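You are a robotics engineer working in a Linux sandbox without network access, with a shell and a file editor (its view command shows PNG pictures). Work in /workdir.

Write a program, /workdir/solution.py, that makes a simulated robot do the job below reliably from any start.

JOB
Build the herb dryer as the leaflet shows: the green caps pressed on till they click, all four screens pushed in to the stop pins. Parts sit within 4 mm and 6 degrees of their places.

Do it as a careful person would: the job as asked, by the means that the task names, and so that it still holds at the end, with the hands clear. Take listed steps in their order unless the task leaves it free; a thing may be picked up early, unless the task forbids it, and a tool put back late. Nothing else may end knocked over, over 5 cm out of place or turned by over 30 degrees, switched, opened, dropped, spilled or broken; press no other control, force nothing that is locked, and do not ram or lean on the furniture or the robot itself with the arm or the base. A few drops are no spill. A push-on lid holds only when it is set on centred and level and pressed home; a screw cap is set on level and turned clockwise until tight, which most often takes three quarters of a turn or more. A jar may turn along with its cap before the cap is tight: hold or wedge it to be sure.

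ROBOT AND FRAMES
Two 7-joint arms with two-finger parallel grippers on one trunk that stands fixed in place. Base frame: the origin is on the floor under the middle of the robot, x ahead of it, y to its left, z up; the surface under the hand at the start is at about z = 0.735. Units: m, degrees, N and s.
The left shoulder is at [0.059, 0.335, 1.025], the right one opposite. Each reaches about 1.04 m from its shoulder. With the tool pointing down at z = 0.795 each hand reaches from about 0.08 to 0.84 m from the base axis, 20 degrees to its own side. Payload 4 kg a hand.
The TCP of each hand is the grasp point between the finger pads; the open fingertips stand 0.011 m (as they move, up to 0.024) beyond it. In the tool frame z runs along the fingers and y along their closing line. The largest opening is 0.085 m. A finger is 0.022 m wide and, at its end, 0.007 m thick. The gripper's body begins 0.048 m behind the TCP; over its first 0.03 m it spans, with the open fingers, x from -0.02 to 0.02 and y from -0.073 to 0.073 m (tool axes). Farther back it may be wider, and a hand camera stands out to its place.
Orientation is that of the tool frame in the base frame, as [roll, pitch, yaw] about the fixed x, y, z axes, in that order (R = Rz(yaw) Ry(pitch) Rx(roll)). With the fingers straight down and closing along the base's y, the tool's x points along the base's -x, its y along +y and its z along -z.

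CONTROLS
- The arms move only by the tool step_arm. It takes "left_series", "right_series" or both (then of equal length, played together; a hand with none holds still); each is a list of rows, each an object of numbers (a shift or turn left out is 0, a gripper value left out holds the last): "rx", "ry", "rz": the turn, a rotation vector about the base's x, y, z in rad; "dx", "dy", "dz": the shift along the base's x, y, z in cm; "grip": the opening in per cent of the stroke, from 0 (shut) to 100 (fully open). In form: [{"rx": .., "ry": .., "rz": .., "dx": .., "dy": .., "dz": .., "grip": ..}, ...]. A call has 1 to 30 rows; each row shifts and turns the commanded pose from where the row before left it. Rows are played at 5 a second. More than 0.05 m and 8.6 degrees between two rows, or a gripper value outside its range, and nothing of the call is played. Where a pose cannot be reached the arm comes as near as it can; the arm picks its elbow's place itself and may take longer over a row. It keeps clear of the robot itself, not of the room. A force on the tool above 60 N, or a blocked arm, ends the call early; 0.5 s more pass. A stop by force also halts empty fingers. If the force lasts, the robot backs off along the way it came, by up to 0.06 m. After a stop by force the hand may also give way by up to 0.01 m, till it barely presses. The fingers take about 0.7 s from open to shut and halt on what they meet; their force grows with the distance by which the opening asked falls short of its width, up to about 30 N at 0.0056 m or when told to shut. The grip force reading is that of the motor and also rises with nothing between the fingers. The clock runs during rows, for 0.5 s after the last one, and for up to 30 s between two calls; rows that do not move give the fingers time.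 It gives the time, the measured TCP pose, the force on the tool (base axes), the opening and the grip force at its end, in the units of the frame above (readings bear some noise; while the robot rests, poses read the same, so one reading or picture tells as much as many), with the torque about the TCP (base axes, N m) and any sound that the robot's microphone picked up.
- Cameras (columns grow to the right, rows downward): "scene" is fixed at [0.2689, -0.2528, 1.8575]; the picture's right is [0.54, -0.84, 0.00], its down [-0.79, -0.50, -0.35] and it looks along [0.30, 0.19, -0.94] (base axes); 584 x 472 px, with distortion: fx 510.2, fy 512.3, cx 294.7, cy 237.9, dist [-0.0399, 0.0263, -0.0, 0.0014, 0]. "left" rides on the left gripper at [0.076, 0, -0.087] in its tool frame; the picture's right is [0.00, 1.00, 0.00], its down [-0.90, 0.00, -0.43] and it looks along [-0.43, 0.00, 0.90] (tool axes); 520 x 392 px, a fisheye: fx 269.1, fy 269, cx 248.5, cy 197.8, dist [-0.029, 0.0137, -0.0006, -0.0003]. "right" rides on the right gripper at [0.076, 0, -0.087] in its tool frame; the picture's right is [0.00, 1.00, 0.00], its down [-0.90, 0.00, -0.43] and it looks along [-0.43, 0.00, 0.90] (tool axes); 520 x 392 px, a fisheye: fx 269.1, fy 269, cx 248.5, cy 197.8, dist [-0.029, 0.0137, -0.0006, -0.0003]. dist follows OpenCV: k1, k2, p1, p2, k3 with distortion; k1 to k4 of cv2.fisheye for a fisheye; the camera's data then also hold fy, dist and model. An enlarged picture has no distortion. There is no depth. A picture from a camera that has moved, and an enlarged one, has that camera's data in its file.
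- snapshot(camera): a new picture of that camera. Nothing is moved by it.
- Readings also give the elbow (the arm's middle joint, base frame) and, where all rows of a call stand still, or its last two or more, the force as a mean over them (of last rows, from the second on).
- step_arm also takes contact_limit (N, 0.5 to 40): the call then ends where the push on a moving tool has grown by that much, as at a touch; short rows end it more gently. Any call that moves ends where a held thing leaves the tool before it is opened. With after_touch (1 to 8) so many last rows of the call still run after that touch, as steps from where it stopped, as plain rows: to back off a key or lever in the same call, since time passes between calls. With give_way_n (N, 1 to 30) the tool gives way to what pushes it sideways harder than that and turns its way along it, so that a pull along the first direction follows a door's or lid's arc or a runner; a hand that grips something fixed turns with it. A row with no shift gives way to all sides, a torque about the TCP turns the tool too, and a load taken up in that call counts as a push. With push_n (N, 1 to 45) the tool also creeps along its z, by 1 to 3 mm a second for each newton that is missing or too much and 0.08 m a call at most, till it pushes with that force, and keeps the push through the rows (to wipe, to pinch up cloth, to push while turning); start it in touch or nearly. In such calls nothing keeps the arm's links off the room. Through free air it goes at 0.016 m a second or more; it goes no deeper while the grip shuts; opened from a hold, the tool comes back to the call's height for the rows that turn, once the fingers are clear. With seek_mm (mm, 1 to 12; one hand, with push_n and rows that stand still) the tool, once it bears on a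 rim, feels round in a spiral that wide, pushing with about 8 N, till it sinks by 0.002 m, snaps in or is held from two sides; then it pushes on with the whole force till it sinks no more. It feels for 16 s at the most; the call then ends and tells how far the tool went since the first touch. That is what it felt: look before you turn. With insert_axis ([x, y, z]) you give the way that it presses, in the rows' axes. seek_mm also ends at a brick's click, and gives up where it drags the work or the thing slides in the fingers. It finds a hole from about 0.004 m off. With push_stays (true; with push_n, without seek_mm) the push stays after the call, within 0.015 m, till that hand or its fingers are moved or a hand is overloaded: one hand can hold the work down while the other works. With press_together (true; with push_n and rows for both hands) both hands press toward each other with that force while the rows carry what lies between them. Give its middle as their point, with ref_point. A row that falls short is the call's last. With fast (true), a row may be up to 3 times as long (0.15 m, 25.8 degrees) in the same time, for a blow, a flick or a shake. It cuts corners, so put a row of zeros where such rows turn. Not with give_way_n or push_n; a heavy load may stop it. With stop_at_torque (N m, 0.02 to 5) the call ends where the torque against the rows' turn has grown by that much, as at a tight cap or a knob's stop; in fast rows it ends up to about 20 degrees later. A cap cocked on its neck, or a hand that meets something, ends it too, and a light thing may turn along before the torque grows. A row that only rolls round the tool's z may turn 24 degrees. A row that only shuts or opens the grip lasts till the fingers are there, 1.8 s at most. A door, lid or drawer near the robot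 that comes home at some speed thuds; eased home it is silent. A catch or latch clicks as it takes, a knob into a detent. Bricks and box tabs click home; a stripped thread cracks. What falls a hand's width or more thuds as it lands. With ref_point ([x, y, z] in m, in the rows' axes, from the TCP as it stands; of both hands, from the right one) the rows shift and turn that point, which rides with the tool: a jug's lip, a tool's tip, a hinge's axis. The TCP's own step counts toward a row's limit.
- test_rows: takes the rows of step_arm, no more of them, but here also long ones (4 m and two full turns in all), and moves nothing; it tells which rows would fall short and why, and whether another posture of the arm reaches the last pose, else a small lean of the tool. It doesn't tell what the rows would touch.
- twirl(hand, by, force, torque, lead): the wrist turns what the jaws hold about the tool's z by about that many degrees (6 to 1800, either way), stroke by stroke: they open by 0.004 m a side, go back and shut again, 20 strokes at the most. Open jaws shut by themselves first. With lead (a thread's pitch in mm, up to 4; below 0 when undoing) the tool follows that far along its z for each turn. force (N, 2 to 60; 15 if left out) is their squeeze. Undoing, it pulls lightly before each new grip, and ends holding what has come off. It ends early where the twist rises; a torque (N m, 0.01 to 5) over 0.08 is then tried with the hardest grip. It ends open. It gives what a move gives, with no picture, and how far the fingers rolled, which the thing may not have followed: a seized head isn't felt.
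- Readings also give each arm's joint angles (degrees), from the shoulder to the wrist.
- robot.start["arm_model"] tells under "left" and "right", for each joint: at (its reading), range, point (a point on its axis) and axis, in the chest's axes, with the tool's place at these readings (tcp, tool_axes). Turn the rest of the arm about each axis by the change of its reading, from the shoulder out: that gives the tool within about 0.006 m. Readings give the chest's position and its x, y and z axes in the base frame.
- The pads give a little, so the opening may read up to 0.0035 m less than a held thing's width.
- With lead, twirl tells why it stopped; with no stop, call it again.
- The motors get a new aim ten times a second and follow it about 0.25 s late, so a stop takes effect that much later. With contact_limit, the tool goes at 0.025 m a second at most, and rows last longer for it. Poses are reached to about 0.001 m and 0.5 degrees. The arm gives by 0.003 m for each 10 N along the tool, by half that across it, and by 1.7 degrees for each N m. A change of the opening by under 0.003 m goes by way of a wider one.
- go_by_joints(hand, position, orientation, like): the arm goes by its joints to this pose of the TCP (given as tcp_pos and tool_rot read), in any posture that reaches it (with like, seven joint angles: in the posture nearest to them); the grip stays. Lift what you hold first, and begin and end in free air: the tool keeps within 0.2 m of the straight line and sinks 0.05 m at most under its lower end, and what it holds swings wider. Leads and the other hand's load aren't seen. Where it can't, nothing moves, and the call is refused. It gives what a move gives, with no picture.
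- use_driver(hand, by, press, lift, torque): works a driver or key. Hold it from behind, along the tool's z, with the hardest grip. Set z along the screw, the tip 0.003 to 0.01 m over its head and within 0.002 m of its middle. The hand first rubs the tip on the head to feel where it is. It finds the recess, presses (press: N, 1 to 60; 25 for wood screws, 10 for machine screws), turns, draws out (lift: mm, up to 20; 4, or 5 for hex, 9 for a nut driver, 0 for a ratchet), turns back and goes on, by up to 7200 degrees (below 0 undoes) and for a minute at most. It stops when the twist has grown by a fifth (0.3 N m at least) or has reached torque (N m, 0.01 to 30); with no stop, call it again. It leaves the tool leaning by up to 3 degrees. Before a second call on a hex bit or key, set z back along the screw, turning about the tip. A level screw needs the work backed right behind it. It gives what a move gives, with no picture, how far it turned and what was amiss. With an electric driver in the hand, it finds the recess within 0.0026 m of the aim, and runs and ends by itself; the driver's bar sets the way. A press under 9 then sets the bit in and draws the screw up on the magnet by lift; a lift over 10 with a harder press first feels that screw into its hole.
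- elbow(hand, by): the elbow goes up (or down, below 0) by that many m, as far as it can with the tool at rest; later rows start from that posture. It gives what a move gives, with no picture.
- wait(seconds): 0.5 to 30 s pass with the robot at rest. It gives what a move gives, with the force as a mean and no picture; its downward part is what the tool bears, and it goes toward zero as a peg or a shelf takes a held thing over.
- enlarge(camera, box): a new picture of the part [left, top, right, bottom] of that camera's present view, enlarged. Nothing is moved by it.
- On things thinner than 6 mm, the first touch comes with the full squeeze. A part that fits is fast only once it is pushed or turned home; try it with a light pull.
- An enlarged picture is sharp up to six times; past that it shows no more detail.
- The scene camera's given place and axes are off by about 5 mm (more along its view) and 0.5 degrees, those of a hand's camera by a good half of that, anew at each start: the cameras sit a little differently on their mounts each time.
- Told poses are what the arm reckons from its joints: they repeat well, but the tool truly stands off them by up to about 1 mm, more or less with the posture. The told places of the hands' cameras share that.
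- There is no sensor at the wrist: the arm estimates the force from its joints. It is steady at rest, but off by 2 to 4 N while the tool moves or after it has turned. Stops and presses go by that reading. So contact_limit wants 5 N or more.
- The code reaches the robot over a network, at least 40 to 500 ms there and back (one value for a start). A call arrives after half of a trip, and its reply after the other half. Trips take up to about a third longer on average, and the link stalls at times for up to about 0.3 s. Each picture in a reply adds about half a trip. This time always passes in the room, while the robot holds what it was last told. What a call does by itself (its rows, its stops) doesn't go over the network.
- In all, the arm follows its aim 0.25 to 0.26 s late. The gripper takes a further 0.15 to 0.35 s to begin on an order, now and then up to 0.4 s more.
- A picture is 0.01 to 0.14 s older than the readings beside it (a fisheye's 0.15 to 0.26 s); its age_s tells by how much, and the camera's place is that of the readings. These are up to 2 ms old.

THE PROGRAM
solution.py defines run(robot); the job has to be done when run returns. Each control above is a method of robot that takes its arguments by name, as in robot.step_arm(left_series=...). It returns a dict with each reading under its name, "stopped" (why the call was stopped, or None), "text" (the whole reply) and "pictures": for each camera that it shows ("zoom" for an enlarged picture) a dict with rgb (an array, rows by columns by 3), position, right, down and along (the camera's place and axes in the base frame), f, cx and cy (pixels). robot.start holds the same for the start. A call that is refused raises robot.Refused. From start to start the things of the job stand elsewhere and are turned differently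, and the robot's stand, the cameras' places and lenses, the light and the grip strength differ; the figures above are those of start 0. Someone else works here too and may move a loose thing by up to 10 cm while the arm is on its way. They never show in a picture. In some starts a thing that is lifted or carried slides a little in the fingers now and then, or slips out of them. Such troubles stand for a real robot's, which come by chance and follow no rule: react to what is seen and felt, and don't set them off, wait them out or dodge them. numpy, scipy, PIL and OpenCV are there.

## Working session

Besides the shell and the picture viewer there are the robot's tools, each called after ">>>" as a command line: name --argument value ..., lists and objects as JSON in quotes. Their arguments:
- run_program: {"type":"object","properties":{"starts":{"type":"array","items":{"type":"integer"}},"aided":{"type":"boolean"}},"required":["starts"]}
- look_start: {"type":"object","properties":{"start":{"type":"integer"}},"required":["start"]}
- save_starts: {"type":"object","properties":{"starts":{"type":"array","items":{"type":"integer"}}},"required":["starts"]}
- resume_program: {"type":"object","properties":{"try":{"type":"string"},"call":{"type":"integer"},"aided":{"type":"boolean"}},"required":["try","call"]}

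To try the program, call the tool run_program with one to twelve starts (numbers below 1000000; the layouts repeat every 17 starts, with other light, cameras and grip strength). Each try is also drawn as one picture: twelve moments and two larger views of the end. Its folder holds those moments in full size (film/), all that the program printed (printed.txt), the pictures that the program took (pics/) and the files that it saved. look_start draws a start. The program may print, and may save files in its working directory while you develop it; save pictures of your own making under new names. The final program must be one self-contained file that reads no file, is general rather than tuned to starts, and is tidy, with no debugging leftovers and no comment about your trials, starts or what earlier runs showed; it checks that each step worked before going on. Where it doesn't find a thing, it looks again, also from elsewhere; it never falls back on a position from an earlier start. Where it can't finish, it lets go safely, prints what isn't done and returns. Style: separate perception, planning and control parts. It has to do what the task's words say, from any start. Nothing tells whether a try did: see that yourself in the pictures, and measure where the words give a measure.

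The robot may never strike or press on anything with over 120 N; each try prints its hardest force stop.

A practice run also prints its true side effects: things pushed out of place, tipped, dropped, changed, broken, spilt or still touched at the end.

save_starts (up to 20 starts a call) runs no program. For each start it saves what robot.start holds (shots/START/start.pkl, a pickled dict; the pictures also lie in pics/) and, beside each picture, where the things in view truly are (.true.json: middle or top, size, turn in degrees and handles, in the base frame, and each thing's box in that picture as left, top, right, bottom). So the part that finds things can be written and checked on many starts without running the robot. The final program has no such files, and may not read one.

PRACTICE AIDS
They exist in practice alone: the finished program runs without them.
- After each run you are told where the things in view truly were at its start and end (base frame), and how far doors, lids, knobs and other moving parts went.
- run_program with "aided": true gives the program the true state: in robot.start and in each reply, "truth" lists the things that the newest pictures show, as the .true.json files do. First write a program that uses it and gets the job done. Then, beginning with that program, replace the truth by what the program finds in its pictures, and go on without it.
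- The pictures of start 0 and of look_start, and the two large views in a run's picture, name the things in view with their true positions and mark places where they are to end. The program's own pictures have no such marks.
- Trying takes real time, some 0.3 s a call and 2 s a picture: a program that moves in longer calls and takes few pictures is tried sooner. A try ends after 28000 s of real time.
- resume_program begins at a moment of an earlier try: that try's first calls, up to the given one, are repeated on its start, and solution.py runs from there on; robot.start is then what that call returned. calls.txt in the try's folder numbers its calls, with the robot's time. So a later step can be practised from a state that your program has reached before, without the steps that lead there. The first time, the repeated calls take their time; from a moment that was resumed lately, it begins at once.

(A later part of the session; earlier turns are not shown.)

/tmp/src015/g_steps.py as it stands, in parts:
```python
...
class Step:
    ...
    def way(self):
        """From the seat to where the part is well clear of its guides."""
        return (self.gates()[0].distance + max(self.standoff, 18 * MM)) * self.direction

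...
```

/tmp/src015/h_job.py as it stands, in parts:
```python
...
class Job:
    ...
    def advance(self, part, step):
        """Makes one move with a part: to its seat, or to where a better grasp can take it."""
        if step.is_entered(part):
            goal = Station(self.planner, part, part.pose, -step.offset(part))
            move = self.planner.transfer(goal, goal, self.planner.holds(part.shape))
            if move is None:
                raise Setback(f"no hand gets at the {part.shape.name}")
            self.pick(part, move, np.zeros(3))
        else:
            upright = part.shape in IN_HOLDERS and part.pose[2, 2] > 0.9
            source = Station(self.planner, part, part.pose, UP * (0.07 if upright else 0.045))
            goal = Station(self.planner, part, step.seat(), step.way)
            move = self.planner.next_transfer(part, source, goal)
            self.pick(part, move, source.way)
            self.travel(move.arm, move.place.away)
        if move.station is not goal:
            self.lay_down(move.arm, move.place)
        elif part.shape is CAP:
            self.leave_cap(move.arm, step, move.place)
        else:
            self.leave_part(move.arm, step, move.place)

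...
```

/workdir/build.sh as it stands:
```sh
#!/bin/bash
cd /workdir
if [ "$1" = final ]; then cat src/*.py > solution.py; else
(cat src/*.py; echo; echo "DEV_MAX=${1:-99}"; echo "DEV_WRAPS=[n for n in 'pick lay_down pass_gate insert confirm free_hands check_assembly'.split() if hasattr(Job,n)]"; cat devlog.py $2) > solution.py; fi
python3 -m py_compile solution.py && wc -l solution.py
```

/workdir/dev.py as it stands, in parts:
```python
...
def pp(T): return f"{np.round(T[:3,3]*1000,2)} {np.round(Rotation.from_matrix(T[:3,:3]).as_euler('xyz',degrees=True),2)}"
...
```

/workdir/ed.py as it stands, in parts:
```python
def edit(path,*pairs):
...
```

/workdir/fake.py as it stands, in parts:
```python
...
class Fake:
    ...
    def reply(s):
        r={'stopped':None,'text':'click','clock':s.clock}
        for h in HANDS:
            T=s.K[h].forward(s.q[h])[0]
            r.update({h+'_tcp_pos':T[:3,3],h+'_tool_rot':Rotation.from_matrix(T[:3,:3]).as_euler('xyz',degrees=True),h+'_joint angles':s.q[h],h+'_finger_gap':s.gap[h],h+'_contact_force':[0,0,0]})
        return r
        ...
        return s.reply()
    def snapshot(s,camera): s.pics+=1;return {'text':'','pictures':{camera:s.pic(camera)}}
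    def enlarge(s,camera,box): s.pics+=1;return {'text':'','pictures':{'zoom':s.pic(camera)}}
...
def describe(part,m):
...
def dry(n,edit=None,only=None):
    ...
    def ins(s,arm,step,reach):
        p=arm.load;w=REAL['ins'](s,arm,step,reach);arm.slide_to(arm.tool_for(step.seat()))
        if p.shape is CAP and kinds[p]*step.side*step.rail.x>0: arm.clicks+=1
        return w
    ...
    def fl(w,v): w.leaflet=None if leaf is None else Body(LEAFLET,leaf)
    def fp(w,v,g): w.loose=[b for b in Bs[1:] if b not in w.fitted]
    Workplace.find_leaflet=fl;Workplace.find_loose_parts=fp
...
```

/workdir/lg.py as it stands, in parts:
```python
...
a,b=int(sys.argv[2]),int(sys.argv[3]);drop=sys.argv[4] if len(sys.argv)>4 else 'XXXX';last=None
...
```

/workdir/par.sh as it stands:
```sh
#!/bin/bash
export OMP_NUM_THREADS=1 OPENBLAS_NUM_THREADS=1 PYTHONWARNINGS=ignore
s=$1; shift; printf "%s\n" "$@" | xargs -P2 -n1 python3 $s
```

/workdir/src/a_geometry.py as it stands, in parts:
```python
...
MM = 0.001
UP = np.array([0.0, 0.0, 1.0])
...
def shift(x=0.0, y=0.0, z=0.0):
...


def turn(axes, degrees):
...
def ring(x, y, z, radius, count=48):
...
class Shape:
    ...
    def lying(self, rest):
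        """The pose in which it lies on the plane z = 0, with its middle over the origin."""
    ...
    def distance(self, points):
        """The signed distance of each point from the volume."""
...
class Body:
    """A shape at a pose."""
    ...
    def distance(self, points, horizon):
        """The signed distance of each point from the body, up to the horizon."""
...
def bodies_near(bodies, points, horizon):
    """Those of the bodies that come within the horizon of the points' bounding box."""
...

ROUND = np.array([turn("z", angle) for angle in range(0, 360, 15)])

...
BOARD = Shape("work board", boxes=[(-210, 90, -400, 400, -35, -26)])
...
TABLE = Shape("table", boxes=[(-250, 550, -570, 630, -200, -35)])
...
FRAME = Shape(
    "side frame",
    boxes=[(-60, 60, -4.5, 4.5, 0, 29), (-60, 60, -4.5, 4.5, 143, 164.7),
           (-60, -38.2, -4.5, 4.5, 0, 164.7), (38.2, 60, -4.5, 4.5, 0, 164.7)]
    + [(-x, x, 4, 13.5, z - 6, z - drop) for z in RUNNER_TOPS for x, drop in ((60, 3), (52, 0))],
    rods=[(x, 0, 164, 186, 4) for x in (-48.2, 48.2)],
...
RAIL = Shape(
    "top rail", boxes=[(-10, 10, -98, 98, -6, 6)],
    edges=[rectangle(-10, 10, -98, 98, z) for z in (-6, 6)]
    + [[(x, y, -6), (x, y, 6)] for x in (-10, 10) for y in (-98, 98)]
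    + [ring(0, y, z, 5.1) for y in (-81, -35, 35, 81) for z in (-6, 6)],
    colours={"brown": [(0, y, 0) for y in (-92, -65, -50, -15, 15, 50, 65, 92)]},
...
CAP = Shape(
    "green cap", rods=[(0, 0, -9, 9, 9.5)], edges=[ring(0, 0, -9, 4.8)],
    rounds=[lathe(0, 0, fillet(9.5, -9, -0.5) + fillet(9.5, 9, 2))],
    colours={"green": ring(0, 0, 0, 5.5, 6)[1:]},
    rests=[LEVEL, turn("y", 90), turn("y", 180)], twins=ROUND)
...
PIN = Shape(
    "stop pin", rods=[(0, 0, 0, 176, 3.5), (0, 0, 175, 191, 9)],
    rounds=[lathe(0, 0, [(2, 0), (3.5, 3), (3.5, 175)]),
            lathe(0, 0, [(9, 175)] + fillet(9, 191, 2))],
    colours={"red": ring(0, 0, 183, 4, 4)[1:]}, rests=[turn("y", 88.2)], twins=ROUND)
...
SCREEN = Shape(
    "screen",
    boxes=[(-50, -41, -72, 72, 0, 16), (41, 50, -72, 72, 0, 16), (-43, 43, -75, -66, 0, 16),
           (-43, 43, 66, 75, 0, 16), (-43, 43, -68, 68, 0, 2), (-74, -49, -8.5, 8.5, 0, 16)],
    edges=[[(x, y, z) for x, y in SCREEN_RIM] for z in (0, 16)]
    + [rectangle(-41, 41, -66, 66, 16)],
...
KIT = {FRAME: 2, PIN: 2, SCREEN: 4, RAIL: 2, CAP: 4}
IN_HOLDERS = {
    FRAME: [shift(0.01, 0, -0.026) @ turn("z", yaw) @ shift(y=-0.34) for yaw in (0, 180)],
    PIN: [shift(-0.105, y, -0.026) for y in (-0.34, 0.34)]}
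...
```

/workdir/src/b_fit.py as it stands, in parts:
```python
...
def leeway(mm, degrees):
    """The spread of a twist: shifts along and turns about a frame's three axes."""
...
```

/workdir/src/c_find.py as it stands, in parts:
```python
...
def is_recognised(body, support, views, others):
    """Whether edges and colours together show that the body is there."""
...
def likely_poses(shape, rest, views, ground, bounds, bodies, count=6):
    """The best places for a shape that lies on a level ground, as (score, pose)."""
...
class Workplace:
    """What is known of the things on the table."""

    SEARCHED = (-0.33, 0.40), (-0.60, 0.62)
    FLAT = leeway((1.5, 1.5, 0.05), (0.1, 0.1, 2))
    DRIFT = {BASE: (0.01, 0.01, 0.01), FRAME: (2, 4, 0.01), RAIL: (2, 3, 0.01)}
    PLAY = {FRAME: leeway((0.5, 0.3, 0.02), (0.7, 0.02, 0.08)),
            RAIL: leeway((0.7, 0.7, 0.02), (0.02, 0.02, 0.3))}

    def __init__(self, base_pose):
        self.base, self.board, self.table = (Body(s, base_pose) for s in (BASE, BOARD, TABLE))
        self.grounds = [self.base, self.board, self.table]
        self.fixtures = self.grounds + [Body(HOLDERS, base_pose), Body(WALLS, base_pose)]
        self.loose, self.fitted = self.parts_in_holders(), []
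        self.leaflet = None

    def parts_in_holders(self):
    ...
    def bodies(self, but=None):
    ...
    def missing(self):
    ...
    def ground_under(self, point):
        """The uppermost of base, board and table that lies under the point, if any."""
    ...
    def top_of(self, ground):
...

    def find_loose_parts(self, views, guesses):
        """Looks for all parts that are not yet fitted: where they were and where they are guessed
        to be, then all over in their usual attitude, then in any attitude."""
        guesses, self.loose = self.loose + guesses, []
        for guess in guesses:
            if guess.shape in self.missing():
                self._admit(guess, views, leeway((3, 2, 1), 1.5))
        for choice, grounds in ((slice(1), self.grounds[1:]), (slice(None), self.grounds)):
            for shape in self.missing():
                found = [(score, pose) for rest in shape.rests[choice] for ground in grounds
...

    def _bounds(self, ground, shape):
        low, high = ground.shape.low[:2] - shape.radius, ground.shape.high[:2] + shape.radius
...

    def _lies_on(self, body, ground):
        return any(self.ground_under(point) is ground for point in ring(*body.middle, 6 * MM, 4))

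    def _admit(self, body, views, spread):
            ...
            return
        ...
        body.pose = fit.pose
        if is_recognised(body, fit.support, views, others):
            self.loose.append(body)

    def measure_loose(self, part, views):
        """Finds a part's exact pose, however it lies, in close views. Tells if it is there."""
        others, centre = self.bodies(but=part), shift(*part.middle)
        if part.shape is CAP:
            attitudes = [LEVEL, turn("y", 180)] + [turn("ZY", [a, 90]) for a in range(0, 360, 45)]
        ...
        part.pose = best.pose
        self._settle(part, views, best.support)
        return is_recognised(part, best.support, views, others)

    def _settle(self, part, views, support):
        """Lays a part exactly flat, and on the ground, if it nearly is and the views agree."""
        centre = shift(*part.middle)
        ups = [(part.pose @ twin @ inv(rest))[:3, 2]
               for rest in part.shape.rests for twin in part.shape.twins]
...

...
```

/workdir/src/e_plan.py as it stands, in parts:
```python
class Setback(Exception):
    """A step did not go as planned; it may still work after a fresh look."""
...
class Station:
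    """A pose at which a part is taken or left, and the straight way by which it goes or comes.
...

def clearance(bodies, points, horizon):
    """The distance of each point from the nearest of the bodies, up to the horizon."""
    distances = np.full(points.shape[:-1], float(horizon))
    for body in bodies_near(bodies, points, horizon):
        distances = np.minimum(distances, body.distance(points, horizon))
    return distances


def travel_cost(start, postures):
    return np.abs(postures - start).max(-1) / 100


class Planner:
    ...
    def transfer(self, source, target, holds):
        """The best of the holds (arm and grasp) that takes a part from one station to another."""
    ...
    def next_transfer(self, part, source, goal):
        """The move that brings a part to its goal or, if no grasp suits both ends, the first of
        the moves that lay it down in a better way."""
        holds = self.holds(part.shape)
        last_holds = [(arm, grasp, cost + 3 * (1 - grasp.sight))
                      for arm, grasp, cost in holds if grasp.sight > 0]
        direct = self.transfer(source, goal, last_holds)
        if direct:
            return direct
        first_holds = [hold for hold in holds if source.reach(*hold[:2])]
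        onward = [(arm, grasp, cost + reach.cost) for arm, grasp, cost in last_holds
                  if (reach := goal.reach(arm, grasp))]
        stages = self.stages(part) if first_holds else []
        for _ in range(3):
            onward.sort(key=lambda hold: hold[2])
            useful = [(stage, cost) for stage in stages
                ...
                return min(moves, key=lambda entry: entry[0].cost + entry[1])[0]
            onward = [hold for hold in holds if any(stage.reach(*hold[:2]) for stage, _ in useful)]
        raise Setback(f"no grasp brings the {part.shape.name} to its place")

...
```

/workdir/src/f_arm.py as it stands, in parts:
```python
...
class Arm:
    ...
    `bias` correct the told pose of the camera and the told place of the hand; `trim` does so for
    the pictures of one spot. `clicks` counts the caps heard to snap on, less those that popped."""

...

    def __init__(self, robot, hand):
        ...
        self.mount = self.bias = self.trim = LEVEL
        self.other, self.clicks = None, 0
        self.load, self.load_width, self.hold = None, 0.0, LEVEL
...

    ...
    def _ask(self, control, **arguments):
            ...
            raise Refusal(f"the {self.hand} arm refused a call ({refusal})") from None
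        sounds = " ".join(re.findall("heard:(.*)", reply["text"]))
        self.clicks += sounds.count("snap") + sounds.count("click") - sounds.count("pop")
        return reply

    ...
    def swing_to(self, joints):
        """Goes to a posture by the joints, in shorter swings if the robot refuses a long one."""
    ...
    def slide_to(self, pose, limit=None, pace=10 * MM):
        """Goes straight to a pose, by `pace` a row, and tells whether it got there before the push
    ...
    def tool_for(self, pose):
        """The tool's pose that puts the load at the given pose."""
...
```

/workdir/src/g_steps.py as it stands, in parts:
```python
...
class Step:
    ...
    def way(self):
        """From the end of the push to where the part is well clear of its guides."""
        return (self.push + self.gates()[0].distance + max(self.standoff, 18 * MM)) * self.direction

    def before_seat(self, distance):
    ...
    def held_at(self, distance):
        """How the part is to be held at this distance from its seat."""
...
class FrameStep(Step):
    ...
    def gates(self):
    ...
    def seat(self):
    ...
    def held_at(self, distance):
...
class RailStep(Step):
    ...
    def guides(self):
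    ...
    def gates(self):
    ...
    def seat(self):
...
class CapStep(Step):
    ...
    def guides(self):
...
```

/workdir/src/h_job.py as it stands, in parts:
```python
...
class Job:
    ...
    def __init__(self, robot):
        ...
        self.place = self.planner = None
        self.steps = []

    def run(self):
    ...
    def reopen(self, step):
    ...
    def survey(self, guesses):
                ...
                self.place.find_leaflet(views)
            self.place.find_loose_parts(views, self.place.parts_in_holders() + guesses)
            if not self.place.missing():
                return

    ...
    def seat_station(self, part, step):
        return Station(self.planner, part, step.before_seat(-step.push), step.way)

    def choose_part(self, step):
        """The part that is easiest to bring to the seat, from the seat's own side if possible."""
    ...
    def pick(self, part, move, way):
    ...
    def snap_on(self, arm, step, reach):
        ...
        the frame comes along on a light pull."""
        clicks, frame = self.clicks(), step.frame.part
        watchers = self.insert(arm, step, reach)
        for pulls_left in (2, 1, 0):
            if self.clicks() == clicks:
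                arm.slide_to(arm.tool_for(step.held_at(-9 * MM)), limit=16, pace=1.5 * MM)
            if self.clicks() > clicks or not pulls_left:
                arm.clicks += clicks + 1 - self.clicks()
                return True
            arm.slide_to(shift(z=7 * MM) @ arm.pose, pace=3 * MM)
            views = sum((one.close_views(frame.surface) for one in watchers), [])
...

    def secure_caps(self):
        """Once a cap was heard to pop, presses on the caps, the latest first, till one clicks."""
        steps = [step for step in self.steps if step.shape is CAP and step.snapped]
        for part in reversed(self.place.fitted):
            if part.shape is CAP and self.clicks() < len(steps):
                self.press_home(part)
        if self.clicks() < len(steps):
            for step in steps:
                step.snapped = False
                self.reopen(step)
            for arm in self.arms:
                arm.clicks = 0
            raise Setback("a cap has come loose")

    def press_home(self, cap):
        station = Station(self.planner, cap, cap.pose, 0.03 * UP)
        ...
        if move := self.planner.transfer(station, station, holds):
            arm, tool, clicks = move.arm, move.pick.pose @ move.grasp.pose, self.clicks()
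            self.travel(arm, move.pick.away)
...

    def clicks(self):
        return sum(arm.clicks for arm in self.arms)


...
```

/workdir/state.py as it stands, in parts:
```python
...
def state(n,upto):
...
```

View /tmp/o.png

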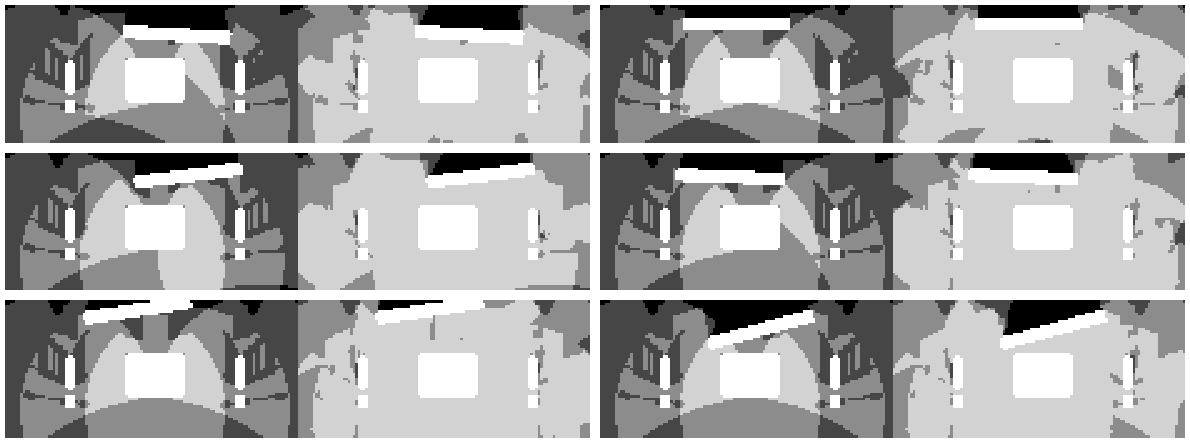

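```bash
cd /workdir && python3 lg.py 015_start2 273 335 'wait| J |CALIB' | grep -v -E "pin|screen|cap|frame" | cut -c1-160 | head -50; python3 lg.py 015_start5 560 700 'wait| J |CALIB|#|rows' | cut -c1-200 | tail -42
```

```text
273 MEASURE_ENTERED 
273 LINE_UP 
273 LINE_UP -(-0.3 0 0) (0.3 0 0)
273 #115 rail s0.90 (719.6 16.1 921.9)(-0.2 0.3 -180.0) d(-0.3 0.8 -0.2)(0 0 0)
273 MEASURE_ENTERED -seen=True (719.6 16.1 921.9)(-0.2 0.3 -180.0) ENTERED seated=True off(0.7 0.1 -0.1)(0.2 -0.3 0)
273 FIT_PART ===== front rail
273 INSPECT 
274 r J (472.0 -224.0 1103.2) F(-3 4 0) gap25.2
275 r J (299.5 -424.5 1080.6) F(-4 6 1) gap25.2
276 l J (534.6 -45.4 998.3) F(-1 -1 -1) gap36.0
277 l J (397.3 -63.2 889.3) F(-2 0 -2) gap35.5
280 l J (425.3 27.9 909.8) F(-1 -1 -1) gap35.5
282 #116 rail s0.53 (451.4 3.0 757.9)(0.4 4.9 -0.1) d(-1.5 -1.0 11.6)(-2.7 -4.7 1.2)
282 #117 rail s0.93 (451.5 3.3 743.4)(-0.1 -29.6 0.1) d(-1.3 -0.6 -2.9)(-3.2 -9.1 1.2)
282 #118 rail s0.41 (451.4 3.1 738.5)(0.7 42.3 0.4) d(-1.5 -0.8 -7.8)(-2.4 2.8 1.4)
282 #119 rail s0.61 (445.9 2.7 740.2)(172.4 86.1 172.4) d(-7.0 -1.2 -6.1)(-2.6 -5.6 1.2)
282 INSPECT -(451.5 3.3 743.4)(-0.1 -29.6 0.1)
282 NEXT_TRANSFER 
282 SETBACK in next_transfer no grasp brings the rail to its place
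282 FREE_HANDS 
282 SURVEY 
283 l J (528.9 33.8 1002.4) F(0 -1 -1) gap35.5
284 l J (616.7 90.5 1059.1) F(-1 -1 1) gap35.5
285 l rows1(0 0 0) grip100 (616.6 90.4 1059.7) F(0 -1 1) gap85.2
288 l J (644.1 407.8 1066.1) F(0 0 1) gap85.2
291 l J (588.0 408.4 1136.8) F(-1 -1 0) gap85.2
292 l J (470.4 428.4 1177.1) F(0 -1 -2) gap85.2
293 l J (375.7 443.7 1138.1) F(-1 -1 -1) gap85.2
294 l J (300.4 455.6 1080.3) F(0 -1 1) gap85.2
295 r J (480.8 -304.0 1169.3) F(-3 4 0) gap25.2
296 r J (643.5 -162.3 1065.1) F(-2 3 0) gap25.2
297 r rows1(0 0 0) grip100 (643.4 -162.5 1065.5) F(-2 3 0) gap85.2
300 r J (642.7 -472.7 1065.8) F(-2 4 0) gap85.2
302 #126 rail s0.92 (451.1 4.1 743.6)(0 -28.5 -0.3) d(-0.4 0.8 0.2)(0.1 1.0 -0.3)
303 r J (770.5 -339.8 1050.8) F(-3 4 0) gap85.2
306 r J (645.7 -276.5 1072.7) F(0 2 0) gap85.2
307 r J (539.9 -264.3 1071.5) F(3 0 -1) gap85.2
310 r J (637.6 -154.4 1061.3) F(1 2 0) gap85.2
311 r J (749.5 -64.1 1039.1) F(-2 3 1) gap85.2
314 r J (550.2 -252.2 1151.6) F(-4 6 -1) gap85.2
315 r J (300.3 -424.8 1079.7) F(-5 5 0) gap85.2
316 l J (538.0 390.6 1166.8) F(0 0 -1) gap85.2
317 truth dryer leaflet (985 70 868) -94.0 0
317 l J (771.8 370.2 1050.2) F(0 -2 0) gap85.2
320 l J (533.8 323.5 1069.7) F(-1 0 2) gap85.2
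322 #149 rail s0.90 (451.1 3.2 744.3)(-0.5 -28.5 0.1) d(0 -0.8 0.6)(-0.4 0 0.2)
322 FIT_PART ===== front rail
322 INSPECT 
323 l J (482.4 112.9 866.7) F(-1 -1 2) gap85.2
326 l J (427.5 30.9 907.7) F(0 -1 2) gap85.2
631 T pin (572 -11 1026) -15.0 2
632 T pin (571 -11 1024) -15.0 2
632 T pin (567 -69 849) -150.0 0
638 T pin (571 -11 1033) -15.0 3
639 T pin (570 -11 1033) -15.0 3
642 LINE_UP 
642 LINE_UP -(0.5 -0.3 -0.1) (-0.5 0.3 0.1)
643 T pin (573 -10 1027) -14.0 1
644 T pin (572 -10 1024) -15.0 1
650 T pin (574 -10 1034) -14.0 2
654 LINE_UP 
654 LINE_UP -(0.6 -0.4 -0.1) (-0.6 0.4 -0.1)
655 T pin (574 -7 1034) -14.0 1
656 T pin (574 -7 1033) -14.0 1
659 LINE_UP 
659 LINE_UP -(-0.3 0.2 0.1) (0.3 -0.2 0)
660 T pin (575 -6 1027) -14.0 1
661 T pin (575 -7 1024) -14.0 1
662 T pin (574 -6 1024) -14.0 1
667 T pin (576 -7 1033) -14.0 1
671 LINE_UP 
671 LINE_UP -(-0.2 0.1 0) (0.2 -0.1 0)
672 T pin (573 -6 1027) -14.0 1
673 T pin (573 -7 1024) -14.0 1
674 T pin (573 -6 1024) -14.0 1
675 T pin (571 -5 1024) -14.0 2
677 T pin (571 -6 1024) -14.0 2
679 T pin (574 -6 1033) -14.0 1
683 LINE_UP 
683 LINE_UP -(0 0 0) (0 0 0)
684 T pin (573 -5 1026) -14.0 1
685 T pin (573 -5 1024) -14.0 0
685 T cap (569 45 938) -134.0 0
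686 T pin (573 -5 1024) -14.0 1
687 T pin (572 -4 1024) -14.0 1
691 T pin (572 -3 1033) -14.0 1
695 LINE_UP 
695 LINE_UP -(-0.1 0.1 0) (0.1 0 0)
696 T pin (572 -7 1033) -14.0 0
697 T pin (572 -7 1032) -14.0 1
700 LINE_UP 
700 LINE_UP -(-0.8 0.6 0.2) (0.8 -0.5 0)
```

```bash
cd /workdir && cat > e5.py <<'EOF'
from ed import edit
edit('src/c_find.py',
'''    """What is known of the things on the table."""''','''    """What is known of the things on the table. Mirages are parts that seemed to be there from
    afar but were not on a close look."""''',
'        self.leaflet = None\n','        self.leaflet, self.mirages = None, []\n',
('    def find_loose_parts(','    def _bounds('),
'''    def find_loose_parts(self, views, guesses, thorough):
        """Looks for all parts that are not yet fitted: where they were and where they are guessed
        to be, then all over in their usual attitude and, if thorough, in any attitude."""
        guesses, self.loose = self.loose + guesses, []
        for guess in guesses:
            if guess.shape in self.missing():
                self._admit(guess, views, leeway((3, 2, 1), 1.5))
        for shape in self.missing():
            self._search(shape, shape.rests[:1], [self.board, self.table], views)
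        for shape in self.missing() if thorough else ():
            self._search(shape, shape.rests, self.grounds, views)

    def _search(self, shape, rests, grounds, views):
        found = [(score, pose) for rest, ground in itertools.product(rests, grounds)
                 for score, pose in likely_poses(shape, rest, views, self.top_of(ground),
                                                 self._bounds(ground, shape), self.bodies())
                 if score > 0.35 and self._lies_on(Body(shape, pose), ground)]
        for _, pose in sorted(found, key=lambda entry: -entry[0]):
            if shape in self.missing():
                self._admit(Body(shape, pose), views, leeway((3, 3, 2), 2))

''',
'''        return any(self.ground_under(point) is ground for point in ring(*body.middle, 6 * MM, 4))
''','''        grounds = [self.ground_under(point) for point in ring(*body.middle, 6 * MM, 4)]
        return ground in grounds and self.ground_under(body.middle) is not None
''',
'''        if is_recognised(body, fit.support, views, others):
            self.loose.append(body)
''','''        doubtful = any(mirage.shape is body.shape and np.mean(mirage.distance(core, 0.02) < 0.01) > 0.5
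                       for mirage in self.mirages)
        if is_recognised(body, fit.support - 0.2 * doubtful, views, others):
            self.loose.append(body)
''',
'''        others, centre = self.bodies(but=part), shift(*part.middle)
''','''        others, centre, believed = self.bodies(but=part), shift(*part.middle), part.pose
''',
'''        self._settle(part, views, best.support)
        return is_recognised(part, best.support, views, others)
''','''        if not is_recognised(part, best.support - 0.2 * (part.shape is RAIL), views, others):
            part.pose = believed
            self.mirages.append(Body(part.shape, believed))
            return False
        self._settle(part, views, best.support)
        return True
''',
'''        """Lays a part exactly flat, and on the ground, if it nearly is and the views agree."""
        centre = shift(*part.middle)
''','''        """Lays a part exactly flat, and on the ground, if it nearly is and the views agree. One
        that lies aslant is only kept from reaching into the ground."""
        part.pose = shift(z=-clearance(self.grounds, part.surface, 0).min()) @ part.pose
        centre = shift(*part.middle)
''')
edit('src/e_plan.py',
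('def clearance(','def travel_cost'),'',
('        holds = self.holds(part.shape)\n        last_holds','        first_holds = '),
'''        holds = self.holds(part.shape)
        sighted = [(arm, grasp, cost + 3 * (1 - grasp.sight))
                   for arm, grasp, cost in holds if grasp.sight > 0]
        for last_holds in (sighted, holds):
            if move := (self.transfer(source, goal, last_holds)
                        or self._restaging(part, source, goal, last_holds)):
                return move
        raise Setback(f"no grasp brings the {part.shape.name} to its place")

    def _restaging(self, part, source, goal, last_holds):
        holds = self.holds(part.shape)
''',
'''for stage, _ in useful)]
        raise Setback(f"no grasp brings the {part.shape.name} to its place")''','''for stage, _ in useful)]
        return None''',
'''the moves that lay it down in a better way."""''','''the moves that lay it down in a better way. If it can be, the hand's camera sees the goal."""''')
edit('src/a_geometry.py',
'ROUND = np.array(','''def clearance(bodies, points, horizon):
    """The distance of each point from the nearest of the bodies, up to the horizon."""
    distances = np.full(points.shape[:-1], float(horizon))
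    for body in bodies_near(bodies, points, horizon):
        distances = np.minimum(distances, body.distance(points, horizon))
    return distances


ROUND = np.array(''')
edit('src/h_job.py',
'''self.place.parts_in_holders() + guesses)
            if not self.place.missing():''','''self.place.parts_in_holders() + guesses,
                                        thorough=lookouts is self.FURTHER_LOOKOUTS)
            if self.place.leaflet and not self.place.missing():''')
edit('fake.py','def fp(w,v,g):','def fp(w,v,g,thorough):',"'text':'click'","'text':''")
EOF
python3 e5.py; ./build.sh 3; python3 lg.py 015_start2 70 76 | cut -c1-250
cat > t24.py <<'EOF'
"""grasp planning under pose noise and for lying parts"""
from state import *
mode=sys.argv[1];rng=np.random.default_rng(int(sys.argv[2]))
def plan(job,st,part):
    P=job.planner;up=part.shape in IN_HOLDERS and part.pose[2,2]>0.9;t=time.time();o=[]
    for k in range(4):
        goal=job.seat_station(part,st);src=Station(P,part,part.pose,UP*(0.07 if up else 0.045))
        try: m=P.next_transfer(part,src,goal)
        except Setback: o.append('NONE');break
        o.append(describe(part,m)+f's{m.grasp.sight:.1f}')
        if m.station is goal: break
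        part.pose=m.place.pose
    return ' '.join(o)+f'({time.time()-t:.0f}s)'
shape,k={'pin':(PIN,8),'frame':(FRAME,0),'rail':(RAIL,2),'screen':(SCREEN,10),'cap':(CAP,4)}[mode]
for trial in range(int(sys.argv[3])):
    n=rng.integers(17);kk=k+rng.integers(KIT[shape]);job=state(n,kk);st=job.steps[kk];part=job.choose_part(st);w=job.place
    for a in job.arms: a.swing_to(job.planner.parking[a])
    while 1:
        x,y=rng.uniform(-.2,.12),rng.uniform(-.48,.48);ri=rng.integers(len(shape.rests));yaw=rng.uniform(0,360)
        part.pose=w.top_of(w.board)@shift(x,y)@turn('z',yaw)@shape.lying(shape.rests[ri])
        if w.board.distance(part.surface-0.004*UP,0.02).min()>0: part.pose=shift(z=-0.009)@part.pose
        if clearance([b for b in w.bodies(part) if b.shape not in(BOARD,TABLE)],part.surface,0.02).min()>0.003: break
    gap=clearance([b for b in w.bodies(part) if b.shape not in(BOARD,TABLE)],part.surface,0.09).min()
    print(n,st.name,f'({x:.2f},{y:.2f}) yaw{yaw:.0f} rest{ri} gap{gap*1000:.0f}',plan(job,st,part),flush=True)
EOF
export OMP_NUM_THREADS=1 OPENBLAS_NUM_THREADS=1 PYTHONWARNINGS=ignore; (timeout 500 python3 t24.py pin 0 8 > /tmp/a.txt 2>&1 &) ; timeout 500 python3 t24.py frame 0 8; cat /tmp/a.txt
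```

```text
2368 solution.py
70 r rows4(4.3 0 -17.5) L7.0 (670.5 -319.9 933.6) F(-1 0 0) gap24.8
71 r rows7(6.9 -0.6 -25.8) L7.0 (677.2 -320.9 908.2) F(-1 0 0) gap24.8
72 T frame (681 -318 837) 90.0 1
72 r rows1(0 0 0) grip0 (677.1 -320.7 908.3) F(0 0 -1) gap8.8
74 T frame (680 -317 837) 90.0 2
74 r rows12(0 0.1 70.1) (676.9 -320.2 968.5) F(-1 1 0) gap0.0 stopped in row 12 (right hand): the held thing left the tool; the commanded pose is now the measured one
74 SETBACK in pick the frame left the fingers
74 FREE_HANDS 
74 SURVEY 
75 r J (631.1 -105.7 1033.7) F(-1 0 -1) gap0.0
76 r J (643.7 -162.2 1065.7) F(-3 2 0) gap0.0
14 left side frame (-0.11,-0.44) yaw293 rest0 gap7 NONE(5s)
0 left side frame (-0.00,0.48) yaw342 rest0 gap16 NONE(3s)
0 right side frame (0.11,-0.47) yaw311 rest1 gap56 fra:r45^>90,24,c17s0.2(0s)
1 left side frame (-0.17,0.46) yaw2 rest0 gap18 NONE(3s)
9 left side frame (0.09,-0.42) yaw301 rest1 gap10 NONE(4s)
1 right side frame (0.06,0.48) yaw62 rest0 gap41 NONE(5s)
5 right side frame (0.09,0.44) yaw217 rest0 gap13 fra:l30^>90,17,c20s0.2(0s)
0 left side frame (0.10,-0.46) yaw87 rest1 gap37 fra:r45v>90,14,c20s0.2(0s)
14 left stop pin (-0.11,-0.44) yaw6 rest0 gap67 NONE(9s)
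2 left stop pin (0.12,0.46) yaw247 rest0 gap26 NONE(7s)
```

```bash
cd /workdir && pkill -f t24.py; timeout 570 ./par.sh fake.py 8 2 3 11
```

```text
2 clock 852 pics 165 swings 192 cpu 82 fra:r15v>15v,29,c6|56 fra:l1>0,26,c6|94 rai:l30v>30v,15,c11|83 rai:l30>0,16,c14|79 cap:r15v>15v,9,c10|34 cap:l15v>15v,9,c9|109 cap:r0>0,11,c7|47 cap:l0>0,10,c7|47 right stop pin: no grasp brings the stop pin to its place right stop pin: no grasp brings the stop pin to its place
8 clock 698 pics 148 swings 155 cpu 117 fra:r1>0,26,c5|81 fra:l15v>15v,29,c5|56 rai:r0>0,17,c7|68 rai:r0>0,17,c13|52 cap:r15v>15v,9,c10|96 cap:l15v>15v,9,c9(12s)|71 right cap of the front rail: no grasp brings the green cap to its place right cap of the front rail: no grasp brings the green cap to its place
11 clock 886 pics 164 swings 199 cpu 89 fra:r1>0,26,c5|81 fra:l1>0,26,c6|81 rai:r15v>15v,16,c9|72 rai:r0>0,17,c12|72 cap:r0>0,11,c10|105 cap:l15v>15v,9,c9|109 cap:r0>0,11,c6|48 cap:l15v>15v,9,c9|82 right stop pin: no grasp brings the stop pin to its place right stop pin: no grasp brings the stop pin to its place
3 clock 1023 pics 193 swings 221 cpu 370 fra:r15v>15v,29,c4|74 fra:l1>0,26,c5 [route 3 22s]|79 rai:r15v>15v,17,c6|52 rai:r15v>15v,17,c5|52 cap:r0>0,11,c7|52 cap:l15v>15v,9,c9|82 cap:r0>0,11,c7|71h0.5 cap:l15v>15v,9,c9|68 pin:r0>0,7,c11(7s)|88 left stop pin: no grasp brings the stop pin to its place left stop pin: no grasp brings the stop pin to its place
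```

```bash
cd /workdir && python3 - <<'EOF'
from ed import edit
edit('src/g_steps.py','''        """From the end of the push to where the part is well clear of its guides."""
        return (self.push + self.gates()[0].distance + max(self.standoff, 18 * MM)) * self.direction''','''        """From the seat to where the part is well clear of its guides."""
        return (self.gates()[0].distance + max(self.standoff, 18 * MM)) * self.direction''')
edit('src/h_job.py','step.before_seat(-step.push), step.way','step.seat(), step.way')
EOF
./build.sh 4; timeout 570 ./par.sh fake.py 8 2
```

```text
2368 solution.py
2 clock 1578 pics 298 swings 353 cpu 176 fra:r15v>15v,29,c6|56 fra:l1>0,26,c6|94 rai:l30v>30v,15,c11|83 rai:l30>0,16,c14|79 cap:r15v>15v,12,c9|34 cap:l15v>15v,12,c8|109 cap:r15v>15v,12,c6|42 cap:l15v>15v,12,c7|36 pin:r30v>30v,8,c11|59 pin:l30v>30v,8,c11|59 scr:r30v>30v,18,c9|79 scr:l45^>45^,19,c8|74 scr:l15^>15^,19,c7|80 scr:r30^>30^,18,c10|72 The herb dryer is built.
8 clock 1645 pics 309 swings 357 cpu 256 fra:r1>0,26,c5|81 fra:l15v>15v,29,c5|56 rai:r0>0,17,c7|68 rai:r0>0,17,c12|52 cap:r15v>15v,11,c9|96 cap:l15v>15v,11,c8(14s)|71h0.3 cap:r15>0,16,c4*(15s) cap:r15v>75^,12,c10|82 cap:l15v>15v,12,c7|81 pin:r15v>15v,9,c9|82 pin:l30v>30v,8,c10(23s)|74 scr:l30v>30v,18,c10 [route 4 16s]|79 scr:r15^>15^,17,c12|80 scr:r15^>15^,19,c8|80 scr:r15v>15v,19,c5*(10s) scr:l45^>45^,19,c8|74 The herb dryer is built.
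```

```bash
cd /workdir && python3 - <<'EOF'
from ed import edit
edit('src/f_arm.py','''`clicks` counts the caps heard to snap on, less those that popped."""''','''`sounds` lists the snaps and pops heard during its calls."""''',
'self.other, self.clicks = None, 0','self.other, self.sounds = None, []',
'''        sounds = " ".join(re.findall("heard:(.*)", reply["text"]))
        self.clicks += sounds.count("snap") + sounds.count("click") - sounds.count("pop")
''','''        for heard in re.findall("heard:(.*)", reply["text"]):
            self.sounds += re.findall("snap|pop", heard.replace("click", "snap"))
''')
edit('src/h_job.py',
'clicks, frame = self.clicks(), step.frame.part','snaps, frame = self.heard("snap"), step.frame.part',
'''            if self.clicks() == clicks:
                arm.slide_to(arm.tool_for(step.held_at(-9 * MM)), limit=16, pace=1.5 * MM)
            if self.clicks() > clicks or not pulls_left:
                arm.clicks += clicks + 1 - self.clicks()
                return True
''','''            if self.heard("snap") == snaps:
                arm.slide_to(arm.tool_for(step.held_at(-9 * MM)), limit=16, pace=1.5 * MM)
            if self.heard("snap") > snaps or not pulls_left:
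                self.unheard_snaps += self.heard("snap") == snaps
                return True
''',
('        steps = [step for step in self.steps if step.shape is CAP and','    def press_home'),
'''        steps = [step for step in self.steps if step.shape is CAP and step.snapped]
        for part in reversed(self.place.fitted):
            if part.shape is CAP and self.fast_caps() < len(steps):
                self.press_home(part)
        if self.fast_caps() < len(steps):
            self.unheard_snaps -= self.fast_caps()
            for step in steps:
                step.snapped = False
                self.reopen(step)
            raise Setback("a cap has come loose")

''',
'arm, tool, clicks = move.arm, move.pick.pose @ move.grasp.pose, self.clicks()','arm, tool, snaps = move.arm, move.pick.pose @ move.grasp.pose, self.heard("snap")',
'                if self.clicks() == clicks:','                if self.heard("snap") == snaps:',
'''    def clicks(self):
        return sum(arm.clicks for arm in self.arms)
''','''    def heard(self, sound):
        return sum(arm.sounds.count(sound) for arm in self.arms)

    def fast_caps(self):
        return self.heard("snap") + self.unheard_snaps - self.heard("pop")
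''',
'        self.steps = []\n','        self.steps, self.unheard_snaps = [], 0\n')
edit('fake.py','arm.clicks+=1',"arm.sounds.append('snap')")
edit('build.sh',"check_assembly'","check_assembly press_home'")
EOF
cat > x_press.py <<'EOF'
_sec = Job.secure_caps
def _secure(s):
    _sec(s)
    caps = [p for p in s.place.fitted if p.shape is CAP]
    if len(caps) == 4 and not _S.get('pressed'):
        _S['pressed'] = 1; s.press_home(caps[_S['n'] % 4])
Job.secure_caps = _secure
EOF
./build.sh 5 x_press.py; cat > /tmp/p.py <<'EOF'
from state import *
for n in (2,3):
    job=state(n,14)
    for a in job.arms: a.swing_to(job.planner.parking[a])
    for p in job.place.fitted:
        if p.shape is CAP:
            t=time.time();job.press_home(p);print(n,[pp(a.pose) for a in job.arms if a not in job.parked],round(time.time()-t))
EOF
PYTHONPATH=. python3 /tmp/p.py & timeout 570 ./par.sh fake.py 6; wait
```

```text
2377 solution.py
6 clock 1626 pics 301 swings 357 cpu 206 fra:r1>0,26,c5|81 fra:l1>0,26,c4|94 rai:l0>0,17,c8|69 rai:l15v>15v,17,c5|63 cap:r15v>15v,12,c9(6s)|82 cap:l15v>15v,12,c7|36 cap:r15v>15v,12,c7|71h0.4 cap:l0>0,12,c6|48 pin:r15v>15v,9,c10|73 pin:l15v>15v,9,c9|73 scr:l30v>30v,18,c10|79 scr:l15^>15^,17,c9 [route 4 23s]|80 scr:l30^>30^,18,c8|72 scr:l15v>15v,19,c6*(18s) scr:r45^>45^,19,c8|74 The herb dryer is built.Traceback (most recent call last):
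  File "/tmp/p.py", line 1, in <module>
    from state import *
  File "/workdir/state.py", line 1, in <module>
    from fake import *
  File "/workdir/fake.py", line 2, in <module>
    from dev import *
  File "/workdir/dev.py", line 2, in <module>
    from ana import *
  File "/workdir/ana.py", line 1, in <module>
    import pickle,numpy as np,cv2
ModuleNotFoundError: No module named 'cv2'
```

```bash
cd /workdir && cp /tmp/p.py t25.py && python3 t25.py 2>&1 | tail
```

```text
2 ['[ 716.76  -65.   1002.92] [-180.   30. -180.]'] 1
2 ['[ 716.76   97.   1002.92] [180.  30. 180.]'] 1
2 ['[ 625.02  -61.16 1002.66] [-180.  -15.   60.]'] 2
2 ['[ 625.02   93.16 1002.66] [180. -15. -60.]'] 2
3 ['[ 519.2  -165.   1000.63] [180.  -0. 135.]'] 2
3 ['[ 523.63   -3.   1002.66] [-180.   15. -180.]'] 2
3 ['[ 418.96 -162.78 1002.66] [180. -15. 150.]'] 2
3 ['[ 422.8    -3.   1000.63] [-180.    0.  180.]'] 2
```

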